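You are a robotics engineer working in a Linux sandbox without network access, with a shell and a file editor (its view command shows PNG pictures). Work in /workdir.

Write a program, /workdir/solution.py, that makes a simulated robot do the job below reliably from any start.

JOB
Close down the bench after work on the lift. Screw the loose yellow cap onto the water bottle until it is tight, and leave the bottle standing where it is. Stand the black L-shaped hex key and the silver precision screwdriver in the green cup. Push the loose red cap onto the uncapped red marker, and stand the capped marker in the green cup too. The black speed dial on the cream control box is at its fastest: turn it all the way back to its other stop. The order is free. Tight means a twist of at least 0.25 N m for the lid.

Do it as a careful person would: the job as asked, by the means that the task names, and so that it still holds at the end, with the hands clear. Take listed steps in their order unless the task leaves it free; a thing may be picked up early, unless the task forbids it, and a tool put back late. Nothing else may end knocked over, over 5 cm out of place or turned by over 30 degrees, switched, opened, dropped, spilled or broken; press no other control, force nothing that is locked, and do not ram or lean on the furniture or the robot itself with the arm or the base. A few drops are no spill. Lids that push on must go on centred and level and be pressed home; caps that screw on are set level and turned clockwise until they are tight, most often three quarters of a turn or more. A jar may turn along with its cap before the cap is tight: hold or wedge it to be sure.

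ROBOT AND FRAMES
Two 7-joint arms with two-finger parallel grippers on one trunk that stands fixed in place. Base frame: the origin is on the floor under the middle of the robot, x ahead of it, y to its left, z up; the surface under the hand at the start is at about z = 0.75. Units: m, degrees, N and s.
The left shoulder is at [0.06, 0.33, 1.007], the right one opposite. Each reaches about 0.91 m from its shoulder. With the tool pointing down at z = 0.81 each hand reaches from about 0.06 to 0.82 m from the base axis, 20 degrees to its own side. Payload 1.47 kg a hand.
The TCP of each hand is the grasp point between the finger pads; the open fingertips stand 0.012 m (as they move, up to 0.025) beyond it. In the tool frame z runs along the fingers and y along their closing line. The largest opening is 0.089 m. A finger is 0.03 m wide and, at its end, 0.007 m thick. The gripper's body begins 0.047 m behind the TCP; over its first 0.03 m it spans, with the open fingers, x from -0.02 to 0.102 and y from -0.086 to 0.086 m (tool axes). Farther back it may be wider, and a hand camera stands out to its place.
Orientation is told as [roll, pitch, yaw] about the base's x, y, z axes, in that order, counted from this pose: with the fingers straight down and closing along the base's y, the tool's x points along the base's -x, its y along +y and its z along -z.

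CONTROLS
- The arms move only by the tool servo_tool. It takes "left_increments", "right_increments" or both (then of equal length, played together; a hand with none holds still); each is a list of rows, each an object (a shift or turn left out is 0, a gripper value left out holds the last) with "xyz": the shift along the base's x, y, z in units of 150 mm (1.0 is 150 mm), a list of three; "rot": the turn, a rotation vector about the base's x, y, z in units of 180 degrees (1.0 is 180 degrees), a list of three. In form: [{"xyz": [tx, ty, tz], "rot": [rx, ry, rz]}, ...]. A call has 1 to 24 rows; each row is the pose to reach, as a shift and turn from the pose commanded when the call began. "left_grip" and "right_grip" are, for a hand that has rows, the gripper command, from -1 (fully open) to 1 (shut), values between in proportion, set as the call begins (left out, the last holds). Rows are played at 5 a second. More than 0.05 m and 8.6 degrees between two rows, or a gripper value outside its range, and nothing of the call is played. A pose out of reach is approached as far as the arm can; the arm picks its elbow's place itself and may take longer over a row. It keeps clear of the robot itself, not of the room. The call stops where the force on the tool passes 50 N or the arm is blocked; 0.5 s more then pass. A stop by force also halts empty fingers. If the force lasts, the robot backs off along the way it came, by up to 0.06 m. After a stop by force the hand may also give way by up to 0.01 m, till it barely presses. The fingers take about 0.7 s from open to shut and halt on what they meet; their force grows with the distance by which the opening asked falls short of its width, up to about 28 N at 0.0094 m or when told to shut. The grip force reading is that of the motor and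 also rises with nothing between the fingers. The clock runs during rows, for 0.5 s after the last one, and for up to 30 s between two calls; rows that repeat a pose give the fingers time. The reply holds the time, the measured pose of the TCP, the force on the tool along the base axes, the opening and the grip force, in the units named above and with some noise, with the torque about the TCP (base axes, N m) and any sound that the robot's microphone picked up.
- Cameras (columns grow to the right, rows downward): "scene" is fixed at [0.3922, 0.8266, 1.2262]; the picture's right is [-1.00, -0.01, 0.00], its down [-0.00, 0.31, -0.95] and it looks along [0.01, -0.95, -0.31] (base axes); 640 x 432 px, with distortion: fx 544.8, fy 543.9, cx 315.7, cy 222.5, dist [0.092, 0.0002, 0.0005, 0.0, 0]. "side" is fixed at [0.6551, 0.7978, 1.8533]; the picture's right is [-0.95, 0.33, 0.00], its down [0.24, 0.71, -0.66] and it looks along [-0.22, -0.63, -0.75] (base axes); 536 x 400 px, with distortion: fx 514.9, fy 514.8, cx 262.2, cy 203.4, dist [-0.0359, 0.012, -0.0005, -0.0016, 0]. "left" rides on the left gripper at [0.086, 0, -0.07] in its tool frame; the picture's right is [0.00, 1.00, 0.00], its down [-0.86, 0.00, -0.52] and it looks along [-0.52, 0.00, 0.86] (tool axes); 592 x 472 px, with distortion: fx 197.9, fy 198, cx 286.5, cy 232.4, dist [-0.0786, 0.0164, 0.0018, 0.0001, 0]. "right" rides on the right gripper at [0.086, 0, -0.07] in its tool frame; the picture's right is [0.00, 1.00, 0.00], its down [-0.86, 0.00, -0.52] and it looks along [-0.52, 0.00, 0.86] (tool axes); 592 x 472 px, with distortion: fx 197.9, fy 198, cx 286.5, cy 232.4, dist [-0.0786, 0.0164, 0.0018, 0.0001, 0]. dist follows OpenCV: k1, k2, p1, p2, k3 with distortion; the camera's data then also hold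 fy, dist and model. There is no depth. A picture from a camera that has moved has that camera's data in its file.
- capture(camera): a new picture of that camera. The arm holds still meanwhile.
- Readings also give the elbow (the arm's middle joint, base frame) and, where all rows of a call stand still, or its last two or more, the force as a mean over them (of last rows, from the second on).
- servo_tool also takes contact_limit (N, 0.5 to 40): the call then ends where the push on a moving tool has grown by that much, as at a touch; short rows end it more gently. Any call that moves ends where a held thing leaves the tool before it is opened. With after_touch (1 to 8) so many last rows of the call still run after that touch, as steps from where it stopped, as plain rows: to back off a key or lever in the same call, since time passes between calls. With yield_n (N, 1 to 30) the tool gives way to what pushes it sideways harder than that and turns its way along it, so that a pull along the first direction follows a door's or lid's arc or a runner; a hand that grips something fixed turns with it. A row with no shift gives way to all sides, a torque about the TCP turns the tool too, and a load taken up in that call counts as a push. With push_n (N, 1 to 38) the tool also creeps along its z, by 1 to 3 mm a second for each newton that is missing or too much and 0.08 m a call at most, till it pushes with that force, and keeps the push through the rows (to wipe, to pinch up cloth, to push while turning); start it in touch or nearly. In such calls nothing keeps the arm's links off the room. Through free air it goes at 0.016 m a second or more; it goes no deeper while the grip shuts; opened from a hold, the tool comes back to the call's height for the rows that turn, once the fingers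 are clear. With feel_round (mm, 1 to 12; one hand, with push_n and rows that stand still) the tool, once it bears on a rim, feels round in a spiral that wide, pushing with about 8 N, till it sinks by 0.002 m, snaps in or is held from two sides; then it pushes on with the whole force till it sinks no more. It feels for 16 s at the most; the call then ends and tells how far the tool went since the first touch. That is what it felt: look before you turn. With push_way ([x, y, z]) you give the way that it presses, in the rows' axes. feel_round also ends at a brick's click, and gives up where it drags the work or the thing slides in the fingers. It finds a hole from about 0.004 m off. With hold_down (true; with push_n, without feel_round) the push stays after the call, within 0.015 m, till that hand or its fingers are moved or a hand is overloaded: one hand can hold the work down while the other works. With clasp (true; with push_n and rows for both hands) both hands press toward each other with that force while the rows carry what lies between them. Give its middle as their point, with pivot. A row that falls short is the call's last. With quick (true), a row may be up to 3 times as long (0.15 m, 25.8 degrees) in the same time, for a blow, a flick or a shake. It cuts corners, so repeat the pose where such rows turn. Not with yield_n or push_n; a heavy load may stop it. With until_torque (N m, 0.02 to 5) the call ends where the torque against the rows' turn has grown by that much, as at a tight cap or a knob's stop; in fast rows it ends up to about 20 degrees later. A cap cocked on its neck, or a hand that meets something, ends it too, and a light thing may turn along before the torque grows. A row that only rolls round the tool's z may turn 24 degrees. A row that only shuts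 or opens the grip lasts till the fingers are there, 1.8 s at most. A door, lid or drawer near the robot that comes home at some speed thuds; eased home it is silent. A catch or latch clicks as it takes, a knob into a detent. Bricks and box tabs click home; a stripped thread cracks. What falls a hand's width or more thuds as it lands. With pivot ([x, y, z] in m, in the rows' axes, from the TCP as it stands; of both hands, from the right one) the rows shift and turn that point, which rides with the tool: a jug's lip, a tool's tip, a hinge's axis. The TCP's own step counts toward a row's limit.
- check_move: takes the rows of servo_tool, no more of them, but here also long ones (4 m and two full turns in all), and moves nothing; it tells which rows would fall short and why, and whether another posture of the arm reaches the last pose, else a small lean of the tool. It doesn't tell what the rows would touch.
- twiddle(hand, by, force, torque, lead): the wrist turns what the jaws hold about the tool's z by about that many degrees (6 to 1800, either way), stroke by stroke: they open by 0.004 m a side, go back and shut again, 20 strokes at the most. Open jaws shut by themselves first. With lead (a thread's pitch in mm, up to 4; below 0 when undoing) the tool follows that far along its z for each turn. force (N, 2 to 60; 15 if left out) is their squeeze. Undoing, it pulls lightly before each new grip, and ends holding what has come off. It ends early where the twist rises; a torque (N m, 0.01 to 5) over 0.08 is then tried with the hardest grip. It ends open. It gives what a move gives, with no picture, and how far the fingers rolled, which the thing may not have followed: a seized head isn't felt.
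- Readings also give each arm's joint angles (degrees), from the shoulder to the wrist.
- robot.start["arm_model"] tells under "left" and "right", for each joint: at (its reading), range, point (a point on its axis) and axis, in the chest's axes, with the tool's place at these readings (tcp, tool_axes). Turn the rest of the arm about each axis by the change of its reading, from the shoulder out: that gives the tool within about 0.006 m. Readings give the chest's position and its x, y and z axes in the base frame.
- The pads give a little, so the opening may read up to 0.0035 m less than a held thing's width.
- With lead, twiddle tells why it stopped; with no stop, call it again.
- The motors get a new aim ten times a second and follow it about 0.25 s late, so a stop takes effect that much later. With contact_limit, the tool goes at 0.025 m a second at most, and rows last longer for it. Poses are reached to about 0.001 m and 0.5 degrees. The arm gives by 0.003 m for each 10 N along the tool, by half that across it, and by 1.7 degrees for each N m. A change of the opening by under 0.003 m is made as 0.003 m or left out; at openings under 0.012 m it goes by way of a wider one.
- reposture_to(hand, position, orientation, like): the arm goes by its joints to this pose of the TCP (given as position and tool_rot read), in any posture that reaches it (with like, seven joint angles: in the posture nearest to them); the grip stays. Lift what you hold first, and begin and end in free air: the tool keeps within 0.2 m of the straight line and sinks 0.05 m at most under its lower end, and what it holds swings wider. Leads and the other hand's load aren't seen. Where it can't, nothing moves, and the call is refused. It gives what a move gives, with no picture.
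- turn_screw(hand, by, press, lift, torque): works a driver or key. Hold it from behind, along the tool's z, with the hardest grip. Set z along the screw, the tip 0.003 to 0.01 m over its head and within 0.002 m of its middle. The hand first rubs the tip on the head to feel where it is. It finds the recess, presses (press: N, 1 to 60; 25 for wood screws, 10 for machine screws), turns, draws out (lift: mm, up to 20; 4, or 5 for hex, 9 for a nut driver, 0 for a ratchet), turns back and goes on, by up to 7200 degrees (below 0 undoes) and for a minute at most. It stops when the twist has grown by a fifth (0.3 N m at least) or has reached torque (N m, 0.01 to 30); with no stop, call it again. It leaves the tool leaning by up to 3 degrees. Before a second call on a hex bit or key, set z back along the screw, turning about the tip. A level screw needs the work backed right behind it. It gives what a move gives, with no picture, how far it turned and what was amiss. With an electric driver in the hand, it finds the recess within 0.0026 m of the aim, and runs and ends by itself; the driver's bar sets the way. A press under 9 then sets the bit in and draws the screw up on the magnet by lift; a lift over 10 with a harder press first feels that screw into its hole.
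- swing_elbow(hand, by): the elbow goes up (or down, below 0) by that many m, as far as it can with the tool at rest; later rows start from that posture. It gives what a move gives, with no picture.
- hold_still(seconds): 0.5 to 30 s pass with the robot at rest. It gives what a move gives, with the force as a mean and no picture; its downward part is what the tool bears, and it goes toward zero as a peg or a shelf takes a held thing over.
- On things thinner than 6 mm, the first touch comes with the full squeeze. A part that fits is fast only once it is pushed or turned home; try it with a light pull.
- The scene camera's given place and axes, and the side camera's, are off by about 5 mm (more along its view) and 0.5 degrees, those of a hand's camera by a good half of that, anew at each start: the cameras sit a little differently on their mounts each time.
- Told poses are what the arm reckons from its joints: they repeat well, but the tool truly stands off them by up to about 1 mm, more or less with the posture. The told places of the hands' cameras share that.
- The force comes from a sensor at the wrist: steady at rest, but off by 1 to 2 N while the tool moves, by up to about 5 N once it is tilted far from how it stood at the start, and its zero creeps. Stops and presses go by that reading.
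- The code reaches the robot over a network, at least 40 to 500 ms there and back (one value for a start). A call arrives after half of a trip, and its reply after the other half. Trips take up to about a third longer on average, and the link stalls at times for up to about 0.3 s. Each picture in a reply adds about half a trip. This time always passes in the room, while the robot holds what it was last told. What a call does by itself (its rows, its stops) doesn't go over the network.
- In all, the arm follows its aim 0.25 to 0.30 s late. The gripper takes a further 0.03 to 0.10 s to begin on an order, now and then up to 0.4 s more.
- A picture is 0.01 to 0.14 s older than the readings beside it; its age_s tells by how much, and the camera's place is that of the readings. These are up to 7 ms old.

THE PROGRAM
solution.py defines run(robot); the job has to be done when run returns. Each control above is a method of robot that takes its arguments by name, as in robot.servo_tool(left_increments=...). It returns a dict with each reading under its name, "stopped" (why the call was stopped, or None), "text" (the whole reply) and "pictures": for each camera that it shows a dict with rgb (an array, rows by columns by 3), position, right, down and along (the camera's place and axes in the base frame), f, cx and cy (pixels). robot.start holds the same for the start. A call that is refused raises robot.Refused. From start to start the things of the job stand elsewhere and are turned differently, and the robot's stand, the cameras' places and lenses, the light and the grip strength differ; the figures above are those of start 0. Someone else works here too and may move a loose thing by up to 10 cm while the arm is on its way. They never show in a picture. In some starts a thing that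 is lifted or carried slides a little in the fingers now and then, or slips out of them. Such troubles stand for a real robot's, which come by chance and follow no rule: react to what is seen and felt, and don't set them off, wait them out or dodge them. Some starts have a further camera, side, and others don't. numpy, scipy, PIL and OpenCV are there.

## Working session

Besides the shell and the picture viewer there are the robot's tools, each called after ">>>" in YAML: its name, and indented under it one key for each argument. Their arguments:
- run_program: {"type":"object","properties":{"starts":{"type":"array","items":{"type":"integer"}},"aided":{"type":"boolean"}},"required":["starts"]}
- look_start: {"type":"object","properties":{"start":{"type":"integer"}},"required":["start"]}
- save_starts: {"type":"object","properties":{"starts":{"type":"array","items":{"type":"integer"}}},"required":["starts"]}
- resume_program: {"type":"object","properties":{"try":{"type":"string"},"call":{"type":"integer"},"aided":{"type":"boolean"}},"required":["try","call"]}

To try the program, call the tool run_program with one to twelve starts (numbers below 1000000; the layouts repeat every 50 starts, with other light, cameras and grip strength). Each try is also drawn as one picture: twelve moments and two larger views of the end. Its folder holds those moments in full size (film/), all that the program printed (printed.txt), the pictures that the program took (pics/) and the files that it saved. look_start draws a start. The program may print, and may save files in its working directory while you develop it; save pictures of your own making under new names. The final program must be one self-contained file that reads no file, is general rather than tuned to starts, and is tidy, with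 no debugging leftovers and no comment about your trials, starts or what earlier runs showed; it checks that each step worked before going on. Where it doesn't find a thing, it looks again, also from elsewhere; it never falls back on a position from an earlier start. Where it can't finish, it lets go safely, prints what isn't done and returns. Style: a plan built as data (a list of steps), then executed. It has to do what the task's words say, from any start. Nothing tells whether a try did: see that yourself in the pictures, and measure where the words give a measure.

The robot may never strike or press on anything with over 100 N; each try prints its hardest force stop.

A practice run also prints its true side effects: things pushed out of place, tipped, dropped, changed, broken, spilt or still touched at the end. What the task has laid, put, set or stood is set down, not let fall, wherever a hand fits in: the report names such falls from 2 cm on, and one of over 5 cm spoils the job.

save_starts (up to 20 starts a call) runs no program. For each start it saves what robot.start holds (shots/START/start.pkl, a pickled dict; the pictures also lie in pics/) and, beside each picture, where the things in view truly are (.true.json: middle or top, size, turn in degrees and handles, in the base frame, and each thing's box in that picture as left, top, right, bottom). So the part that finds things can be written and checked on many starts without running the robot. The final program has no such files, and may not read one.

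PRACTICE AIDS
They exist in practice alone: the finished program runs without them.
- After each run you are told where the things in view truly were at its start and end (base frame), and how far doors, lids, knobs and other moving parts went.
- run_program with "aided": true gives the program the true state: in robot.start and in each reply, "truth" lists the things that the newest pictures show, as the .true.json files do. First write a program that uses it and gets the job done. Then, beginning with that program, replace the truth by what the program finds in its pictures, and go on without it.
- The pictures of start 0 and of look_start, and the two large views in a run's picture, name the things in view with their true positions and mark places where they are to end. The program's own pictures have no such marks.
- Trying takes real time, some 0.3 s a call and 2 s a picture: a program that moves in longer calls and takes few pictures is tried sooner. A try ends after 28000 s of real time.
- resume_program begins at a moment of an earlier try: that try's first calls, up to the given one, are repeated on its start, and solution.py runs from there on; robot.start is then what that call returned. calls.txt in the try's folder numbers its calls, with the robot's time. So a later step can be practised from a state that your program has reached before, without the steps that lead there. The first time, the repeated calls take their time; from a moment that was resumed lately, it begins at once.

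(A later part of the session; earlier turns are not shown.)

>>> run_program:
  starts: [2,5,6,7,8,9]
  aided: true

```text
start 2: the program ran to its end; ended at 387 s after 200 calls; force stops 0; side effects: none; picture: runs/022_start2/film.png
truly, at the start (base frame, m): water bottle middle [0.382, -0.077, 0.856], turned 35.0 degrees; hex key middle [0.475, 0.398, 0.752], turned -35.0 degrees; plastic cup middle [0.567, 0.241, 0.8], turned -118.0 degrees; permanent marker middle [0.449, 0.1, 0.759], turned -90.0 degrees; precision screwdriver middle [0.486, -0.105, 0.759], turned 73.0 degrees; speed dial middle [0.742, 0.097, 0.804], turned to 70.0 degrees (shut 0.0, open 70.0); marker cap middle [0.37, 0.261, 0.773], turned -90.0 degrees
truly, at the end (base frame, m): water bottle middle [0.382, -0.078, 0.856], turned 33.0 degrees; hex key middle [0.561, 0.245, 0.798], turned -26.0 degrees; plastic cup middle [0.567, 0.241, 0.8], turned -118.0 degrees; permanent marker middle [0.583, 0.227, 0.817], turned 108.0 degrees; precision screwdriver middle [0.558, 0.234, 0.837], turned -110.0 degrees; speed dial middle [0.742, 0.097, 0.804], turned to 0.0 degrees (shut 0.0, open 70.0); network plug tab middle [0.434, -0.559, 0.77], turned to -0.0 degrees (shut 0.0, open 14.0); ctrl key middle [0.43, -0.601, 0.774], slid to -0.0 (shut 0.0, open 0.002); network plug middle [0.434, -0.558, 0.762], turned -174.0 degrees; fn key middle [0.432, -0.622, 0.774], slid to -0.0 (shut 0.0, open 0.002); shift key middle [0.449, -0.608, 0.774], slid to -0.0 (shut 0.0, open 0.002); super key middle [0.434, -0.64, 0.774], slid to -0.0 (shut 0.0, open 0.002); caps key middle [0.467, -0.601, 0.774], slid to -0.0 (shut 0.0, open 0.002); z key middle [0.453, -0.638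, 0.774], slid to -0.0 (shut 0.0, open 0.002); alt key middle [0.436, -0.659, 0.774], slid to -0.0 (shut 0.0, open 0.002); tab key middle [0.485, -0.597, 0.774], slid to -0.0 (shut 0.0, open 0.002)
truly, parts that move: speed dial turns from 0 (shut) to 70 (open) degrees: 70 at the start, -0 to 70 on the way, 0 at the end; power switch turns from 0 (shut) to 20 (open) degrees: 20 at the start, 20 to 20 on the way, 20 at the end; down button slides from 0 (shut) to 3 (open) mm: -0 at the start, -0 to -0 on the way, -0 at the end; probe button slides from 0 (shut) to 3 (open) mm: -0 at the start, -0 to -0 on the way, -0 at the end; up button slides from 0 (shut) to 3 (open) mm: -0 at the start, -0 to -0 on the way, -0 at the end; ctrl key slides from 0 (shut) to 2 (open) mm: -0 at the start, -0 to -0 on the way, -0 at the end; backtick key slides from 0 (shut) to 2 (open) mm: -0 at the start, -0 to -0 on the way, -0 at the end; tab key slides from 0 (shut) to 2 (open) mm: -0 at the start, -0 to -0 on the way, -0 at the end
done: screw the lid onto the bottle
done: turn the speed dial to slow
done: stand the hex key in the cup
done: stand the screwdriver in the cup
done: push the cap onto the marker
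done: stand the marker in the cup

start 5: the program ran to its end; ended at 431 s after 215 calls; force stops 0; side effects: none; picture: runs/022_start5/film.png
truly, at the start (base frame, m): water bottle middle [0.484, -0.03, 0.856], turned 46.0 degrees; hex key middle [0.488, 0.215, 0.752], turned -166.0 degrees; plastic cup middle [0.57, 0.1, 0.8], turned -90.0 degrees; permanent marker middle [0.449, 0.05, 0.759], turned -90.0 degrees; precision screwdriver middle [0.438, -0.276, 0.759], turned -18.0 degrees; speed dial middle [0.742, 0.047, 0.804], turned to 70.0 degrees (shut 0.0, open 70.0); marker cap middle [0.37, 0.211, 0.773], turned -90.0 degrees
truly, at the end (base frame, m): water bottle middle [0.485, -0.029, 0.856], turned 46.0 degrees; hex key middle [0.563, 0.086, 0.801], turned -160.0 degrees; plastic cup middle [0.554, 0.093, 0.8], turned -104.0 degrees; permanent marker middle [0.567, 0.084, 0.813], turned 170.0 degrees; precision screwdriver middle [0.566, 0.111, 0.836], turned 29.0 degrees; speed dial middle [0.742, 0.047, 0.804], turned to -0.0 degrees (shut 0.0, open 70.0); network plug tab middle [0.434, -0.609, 0.77], turned to -0.0 degrees (shut 0.0, open 14.0); network plug middle [0.434, -0.608, 0.762], turned -174.0 degrees; ctrl key middle [0.43, -0.651, 0.774], slid to -0.0 (shut 0.0, open 0.002); fn key middle [0.432, -0.672, 0.774], slid to -0.0 (shut 0.0, open 0.002); shift key middle [0.449, -0.658, 0.774], slid to -0.0 (shut 0.0, open 0.002); caps key middle [0.467, -0.651, 0.774], slid to -0.0 (shut 0.0, open 0.002); super key middle [0.434, -0.69, 0.774], slid to -0.0 (shut 0.0, open 0.002); tab key middle [0.485, -0.647, 0.774], slid to -0.0 (shut 0.0, open 0.002); z key middle [0.452, -0.688, 0.774], slid to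 -0.0 (shut 0.0, open 0.002); a key middle [0.47, -0.677, 0.774], slid to -0.0 (shut 0.0, open 0.002)
truly, parts that move: speed dial turns from 0 (shut) to 70 (open) degrees: 70 at the start, -0 to 70 on the way, -0 at the end; power switch turns from 0 (shut) to 20 (open) degrees: 20 at the start, 20 to 20 on the way, 20 at the end; down button slides from 0 (shut) to 3 (open) mm: -0 at the start, -0 to -0 on the way, -0 at the end; backtick key slides from 0 (shut) to 2 (open) mm: -0 at the start, -0 to -0 on the way, -0 at the end; ctrl key slides from 0 (shut) to 2 (open) mm: -0 at the start, -0 to -0 on the way, -0 at the end; probe button slides from 0 (shut) to 3 (open) mm: -0 at the start, -0 to -0 on the way, -0 at the end; up button slides from 0 (shut) to 3 (open) mm: -0 at the start, -0 to -0 on the way, -0 at the end; cycle button slides from 0 (shut) to 3 (open) mm: -0 at the start, -0 to -0 on the way, -0 at the end
done: screw the lid onto the bottle
done: turn the speed dial to slow
done: stand the hex key in the cup
done: stand the screwdriver in the cup
done: push the cap onto the marker
done: stand the marker in the cup

start 6: the program ran to its end; ended at 950 s after 440 calls; force stops 0; side effects: none; picture: runs/022_start6/film.png
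truly, at the start (base frame, m): water bottle middle [0.568, -0.303, 0.856], turned 146.0 degrees; hex key middle [0.468, 0.364, 0.752], turned -178.0 degrees; plastic cup middle [0.474, -0.107, 0.8], turned -124.0 degrees; permanent marker middle [0.449, 0.0, 0.759], turned -90.0 degrees; precision screwdriver middle [0.349, -0.47, 0.759], turned -101.0 degrees; speed dial middle [0.742, -0.003, 0.804], turned to 70.0 degrees (shut 0.0, open 70.0); marker cap middle [0.37, 0.161, 0.773], turned -90.0 degrees
truly, at the end (base frame, m): water bottle middle [0.567, -0.306, 0.856], turned 148.0 degrees; hex key middle [0.477, -0.1, 0.801], turned -71.0 degrees; plastic cup middle [0.473, -0.107, 0.8], turned -125.0 degrees; permanent marker middle [0.48, -0.096, 0.813], turned -90.0 degrees; precision screwdriver middle [0.458, -0.106, 0.837], turned 173.0 degrees; speed dial middle [0.742, -0.003, 0.804], turned to 0.0 degrees (shut 0.0, open 70.0); lid middle [0.567, -0.306, 0.96], turned 90.0 degrees; network plug tab middle [0.434, -0.659, 0.77], turned to -0.0 degrees (shut 0.0, open 14.0); network plug middle [0.434, -0.658, 0.762], turned -174.0 degrees; ctrl key middle [0.43, -0.701, 0.774], slid to -0.0 (shut 0.0, open 0.002); shift key middle [0.449, -0.708, 0.774], slid to -0.0 (shut 0.0, open 0.002); fn key middle [0.432, -0.722, 0.774], slid to -0.0 (shut 0.0, open 0.002); caps key middle [0.467, -0.701, 0.774], slid to -0.0 (shut 0.0, open 0.002); tab key middle [0.485, -0.697, 0.774], slid to -0.0 (shut 0.0, open 0.002); super key middle [0.434, -0.74, 0.774], slid to -0.0 (shut 0.0, open 0.002); backtick key middle [0.503, -0.69, 0.774], slid to -0.0 (shut 0.0, open 0.002)
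truly, parts that move: speed dial turns from 0 (shut) to 70 (open) degrees: 70 at the start, -0 to 70 on the way, 0 at the end; power switch turns from 0 (shut) to 20 (open) degrees: 20 at the start, 20 to 20 on the way, 20 at the end; down button slides from 0 (shut) to 3 (open) mm: -0 at the start, -0 to -0 on the way, -0 at the end; probe button slides from 0 (shut) to 3 (open) mm: -0 at the start, -0 to -0 on the way, -0 at the end; up button slides from 0 (shut) to 3 (open) mm: -0 at the start, -0 to -0 on the way, -0 at the end; cycle button slides from 0 (shut) to 3 (open) mm: -0 at the start, -0 to -0 on the way, -0 at the end; emergency stop slides from 0 (shut) to 7 (open) mm: 0 at the start, 0 to 0 on the way, 0 at the end; ctrl key slides from 0 (shut) to 2 (open) mm: -0 at the start, -0 to -0 on the way, -0 at the end
screw the lid onto the bottle: the lid does not sink onto the neck
screw the lid onto the bottle: the lid does not sink onto the neck
screw the lid onto the bottle: found no way to bring the lid to the bottle
screw the lid onto the bottle: found no way to bring the lid to the bottle
stand the hex key in the cup: the key slipped from the fingers
stand the hex key in the cup: the key slipped from the fingers
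done: screw the lid onto the bottle
done: turn the speed dial to slow
done: stand the hex key in the cup
done: stand the screwdriver in the cup
done: push the cap onto the marker
done: stand the marker in the cup

start 7: the program ran to its end; ended at 808 s after 431 calls; force stops 0; side effects: water tipped; spilled 254 ml or g; water was pushed out of place; something was spilt; picture: runs/022_start7/film.png
truly, at the start (base frame, m): water bottle middle [0.464, -0.097, 0.856], turned 46.0 degrees; hex key middle [0.434, 0.181, 0.752], turned 95.0 degrees; plastic cup middle [0.501, 0.282, 0.8], turned -2.0 degrees; permanent marker middle [0.399, 0.1, 0.759], turned -90.0 degrees; precision screwdriver middle [0.326, -0.127, 0.759], turned -135.0 degrees; speed dial middle [0.692, 0.097, 0.804], turned to 70.0 degrees (shut 0.0, open 70.0); marker cap middle [0.32, 0.261, 0.773], turned -90.0 degrees; short test block middle [0.6, 0.3, 0.787], turned -93.0 degrees; down button middle [0.688, 0.173, 0.798], slid to -0.0 (shut 0.0, open 0.003); power switch middle [0.692, 0.218, 0.798], turned to 20.0 degrees (shut 0.0, open 20.0)
truly, at the end (base frame, m): water bottle middle [0.381, 0.018, 0.782], turned 15.0 degrees; hex key middle [0.495, 0.299, 0.801], turned -67.0 degrees; plastic cup middle [0.501, 0.282, 0.8], turned -2.0 degrees; permanent marker middle [0.513, 0.284, 0.817], turned 106.0 degrees; precision screwdriver middle [0.513, 0.263, 0.837], turned -32.0 degrees; speed dial middle [0.692, 0.097, 0.804], turned to -0.0 degrees (shut 0.0, open 70.0); network plug tab middle [0.384, -0.559, 0.77], turned to -0.0 degrees (shut 0.0, open 14.0); ctrl key middle [0.38, -0.601, 0.774], slid to -0.0 (shut 0.0, open 0.002); network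 plug middle [0.384, -0.558, 0.762], turned -174.0 degrees; fn key middle [0.382, -0.622, 0.774], slid to -0.0 (shut 0.0, open 0.002); shift key middle [0.399, -0.608, 0.774], slid to -0.0 (shut 0.0, open 0.002); caps key middle [0.417, -0.601, 0.774], slid to -0.0 (shut 0.0, open 0.002); super key middle [0.384, -0.64, 0.774], slid to -0.0 (shut 0.0, open 0.002); tab key middle [0.435, -0.597, 0.774], slid to -0.0 (shut 0.0, open 0.002); z key middle [0.402, -0.638, 0.774], slid to -0.0 (shut 0.0, open 0.002); a key middle [0.42, -0.627, 0.774], slid to -0.0 (shut 0.0, open 0.002)
truly, parts that move: speed dial turns from 0 (shut) to 70 (open) degrees: 70 at the start, -0 to 70 on the way, -0 at the end; down button slides from 0 (shut) to 3 (open) mm: -0 at the start, -0 to -0 on the way, -0 at the end; power switch turns from 0 (shut) to 20 (open) degrees: 20 at the start, 20 to 20 on the way, 20 at the end; probe button slides from 0 (shut) to 3 (open) mm: -0 at the start, -0 to -0 on the way, -0 at the end; up button slides from 0 (shut) to 3 (open) mm: -0 at the start, -0 to -0 on the way, -0 at the end; cycle button slides from 0 (shut) to 3 (open) mm: -0 at the start, -0 to -0 on the way, -0 at the end; backtick key slides from 0 (shut) to 2 (open) mm: -0 at the start, -0 to -0 on the way, -0 at the end; tab key slides from 0 (shut) to 2 (open) mm: -0 at the start, -0 to -0 on the way, -0 at the end
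screw the lid onto the bottle: found no way to pick up the lid
screw the lid onto the bottle: found no way to pick up the lid
screw the lid onto the bottle: found no way to pick up the lid
screw the lid onto the bottle: found no way to pick up the lid
screw the lid onto the bottle: found no way to pick up the lid
screw the lid onto the bottle: found no way to pick up the lid
screw the lid onto the bottle: found no way to pick up the lid
screw the lid onto the bottle: found no way to pick up the lid
NOT done: screw the lid onto the bottle
done: turn the speed dial to slow
done: stand the hex key in the cup
done: stand the screwdriver in the cup
done: push the cap onto the marker
done: stand the marker in the cup

start 8: the program ran to its end; ended at 621 s after 482 calls; force stops 0; side effects: none; picture: runs/022_start8/film.png
truly, at the start (base frame, m): water bottle middle [0.32, -0.209, 0.856], turned -100.0 degrees; hex key middle [0.346, 0.265, 0.752], turned -97.0 degrees; plastic cup middle [0.453, -0.09, 0.8], turned 68.0 degrees; permanent marker middle [0.399, 0.0, 0.759], turned -90.0 degrees; precision screwdriver middle [0.34, -0.465, 0.759], turned -95.0 degrees; speed dial middle [0.692, -0.003, 0.804], turned to 70.0 degrees (shut 0.0, open 70.0); marker cap middle [0.32, 0.161, 0.773], turned -90.0 degrees; short test block middle [0.6, 0.2, 0.787], turned -93.0 degrees; lid middle [0.6, -0.2, 0.756], turned -90.0 degrees; usb stick middle [0.564, -0.117, 0.754], turned -20.0 degrees; down button middle [0.688, 0.073, 0.798], slid to -0.0 (shut 0.0, open 0.003); probe button middle [0.691, 0.04, 0.798], slid to -0.0 (shut 0.0, open 0.003); power switch middle [0.692, 0.118, 0.798], turned to 20.0 degrees (shut 0.0, open 20.0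)
truly, at the end (base frame, m): water bottle middle [0.32, -0.208, 0.856], turned -99.0 degrees; hex key middle [0.483, -0.084, 0.799], turned -167.0 degrees; plastic cup middle [0.467, -0.08, 0.8], turned 51.0 degrees; permanent marker middle [0.455, -0.075, 0.813], turned 171.0 degrees; precision screwdriver middle [0.448, -0.094, 0.84], turned -174.0 degrees; speed dial middle [0.692, -0.003, 0.804], turned to 0.0 degrees (shut 0.0, open 70.0); lid middle [0.32, -0.208, 0.963], turned 125.0 degrees; network plug tab middle [0.384, -0.659, 0.77], turned to -0.0 degrees (shut 0.0, open 14.0); network plug middle [0.384, -0.658, 0.762], turned -174.0 degrees; ctrl key middle [0.38, -0.701, 0.774], slid to -0.0 (shut 0.0, open 0.002); shift key middle [0.399, -0.708, 0.774], slid to -0.0 (shut 0.0, open 0.002); caps key middle [0.417, -0.701, 0.774], slid to -0.0 (shut 0.0, open 0.002); fn key middle [0.382, -0.722, 0.774], slid to -0.0 (shut 0.0, open 0.002); tab key middle [0.435, -0.697, 0.774], slid to -0.0 (shut 0.0, open 0.002); backtick key middle [0.453, -0.69, 0.774], slid to -0.0 (shut 0.0, open 0.002); super key middle [0.384, -0.74, 0.774], slid to -0.0 (shut 0.0, open 0.002)
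truly, parts that move: speed dial turns from 0 (shut) to 70 (open) degrees: 70 at the start, -0 to 70 on the way, 0 at the end; down button slides from 0 (shut) to 3 (open) mm: -0 at the start, -0 to -0 on the way, -0 at the end; probe button slides from 0 (shut) to 3 (open) mm: -0 at the start, -0 to -0 on the way, -0 at the end; power switch turns from 0 (shut) to 20 (open) degrees: 20 at the start, 20 to 20 on the way, 20 at the end; up button slides from 0 (shut) to 3 (open) mm: -0 at the start, -0 to -0 on the way, -0 at the end; cycle button slides from 0 (shut) to 3 (open) mm: -0 at the start, -0 to -0 on the way, -0 at the end; emergency stop slides from 0 (shut) to 7 (open) mm: 0 at the start, 0 to 0 on the way, 0 at the end; tab key slides from 0 (shut) to 2 (open) mm: -0 at the start, -0 to -0 on the way, -0 at the end
screw the lid onto the bottle: the lid does not get tight
screw the lid onto the bottle: found no way to hold the bottle
screw the lid onto the bottle: found no way to hold the bottle
screw the lid onto the bottle: found no way to hold the bottle
screw the lid onto the bottle: found no way to hold the bottle
screw the lid onto the bottle: found no way to hold the bottle
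screw the lid onto the bottle: found no way to hold the bottle
screw the lid onto the bottle: found no way to hold the bottle
NOT done: screw the lid onto the bottle
done: turn the speed dial to slow
done: stand the hex key in the cup
done: stand the screwdriver in the cup
done: push the cap onto the marker
done: stand the marker in the cup

start 9: the program ran to its end; ended at 486 s after 268 calls; force stops 0; side effects: none; picture: runs/022_start9/film.png
truly, at the start (base frame, m): water bottle middle [0.514, -0.297, 0.856], turned -95.0 degrees; hex key middle [0.431, 0.302, 0.752], turned -33.0 degrees; plastic cup middle [0.428, 0.185, 0.8], turned 109.0 degrees; permanent marker middle [0.399, 0.0, 0.759], turned -90.0 degrees; precision screwdriver middle [0.406, -0.195, 0.759], turned -87.0 degrees; speed dial middle [0.692, -0.003, 0.804], turned to 70.0 degrees (shut 0.0, open 70.0); marker cap middle [0.32, 0.161, 0.773], turned -90.0 degrees; short test block middle [0.6, 0.2, 0.787], turned -93.0 degrees
truly, at the end (base frame, m): water bottle middle [0.513, -0.297, 0.856], turned -95.0 degrees; hex key middle [0.423, 0.181, 0.801], turned -24.0 degrees; plastic cup middle [0.428, 0.185, 0.8], turned 109.0 degrees; permanent marker middle [0.445, 0.176, 0.816], turned 31.0 degrees; precision screwdriver middle [0.415, 0.189, 0.837], turned -141.0 degrees; speed dial middle [0.692, -0.003, 0.804], turned to 0.0 degrees (shut 0.0, open 70.0); lid middle [0.513, -0.297, 0.96], turned -54.0 degrees; network plug tab middle [0.384, -0.659, 0.77], turned to -0.0 degrees (shut 0.0, open 14.0); network plug middle [0.384, -0.658, 0.762], turned -174.0 degrees; ctrl key middle [0.38, -0.701, 0.774], slid to -0.0 (shut 0.0, open 0.002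); shift key middle [0.399, -0.708, 0.774], slid to -0.0 (shut 0.0, open 0.002); caps key middle [0.417, -0.701, 0.774], slid to -0.0 (shut 0.0, open 0.002); fn key middle [0.382, -0.722, 0.774], slid to -0.0 (shut 0.0, open 0.002); tab key middle [0.435, -0.697, 0.774], slid to -0.0 (shut 0.0, open 0.002); backtick key middle [0.453, -0.69, 0.774], slid to -0.0 (shut 0.0, open 0.002); super key middle [0.384, -0.74, 0.774], slid to -0.0 (shut 0.0, open 0.002)
truly, parts that move: speed dial turns from 0 (shut) to 70 (open) degrees: 70 at the start, -0 to 70 on the way, 0 at the end; power switch turns from 0 (shut) to 20 (open) degrees: 20 at the start, 20 to 20 on the way, 20 at the end; down button slides from 0 (shut) to 3 (open) mm: -0 at the start, -0 to -0 on the way, -0 at the end; probe button slides from 0 (shut) to 3 (open) mm: -0 at the start, -0 to -0 on the way, -0 at the end; up button slides from 0 (shut) to 3 (open) mm: -0 at the start, -0 to -0 on the way, -0 at the end; cycle button slides from 0 (shut) to 3 (open) mm: -0 at the start, -0 to -0 on the way, -0 at the end; emergency stop slides from 0 (shut) to 7 (open) mm: 0 at the start, 0 to 0 on the way, 0 at the end; ctrl key slides from 0 (shut) to 2 (open) mm: -0 at the start, -0 to -0 on the way, -0 at the end
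stand the hex key in the cup: the key slipped from the fingers
done: screw the lid onto the bottle
done: turn the speed dial to slow
done: stand the hex key in the cup
done: stand the screwdriver in the cup
done: push the cap onto the marker
done: stand the marker in the cup
```

```bash
cd /workdir; ls; ls runs | tail -20; wc -l src/*.py; cat dev/L; cat build.sh
```

```text
build.sh
dev
pics
runs
shots
solution.py
src
start0
015_start7
015_start8
015_start9
016_start0
017_start0
017_start1
018_start0
018_start2
019_start2
020_start2
020_start3
020_start4
020_start5
021_start2
022_start2
022_start5
022_start6
022_start7
022_start8
022_start9
   218 src/a_geometry.py
   104 src/b_shapes.py
   489 src/c_vision.py
   232 src/d_motion.py
   293 src/e_bench.py
   193 src/f_handling.py
   609 src/g_job.py
  2138 total
#!/bin/bash
# dev/L rundir [from-pattern] [n]
grep -v "clutter\|  found\|\. check\|repost . None" runs/$1/log.txt | sed 's/stopped in row \([0-9]*\) ([a-z]* hand): /ST\1 /; s/None  \[\]$//; s/\.0\([],]\)/\1/g; s/, /,/g; s/'"'"'//g; s/contact_limit/cl/; s/   */  /g' | cut -c1-${W:-150} | awk -v p="${2:-.}" '$0~p{f=1} f' | head -${3:-70}
#!/bin/bash
# build.sh [dev]
cd /workdir; cat src/[a-z]_*.py > solution.py; [ "$1" = dev ] && cat dev/debug.py >> solution.py; python -c "import ast;ast.parse(open('solution.py').read())"
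```

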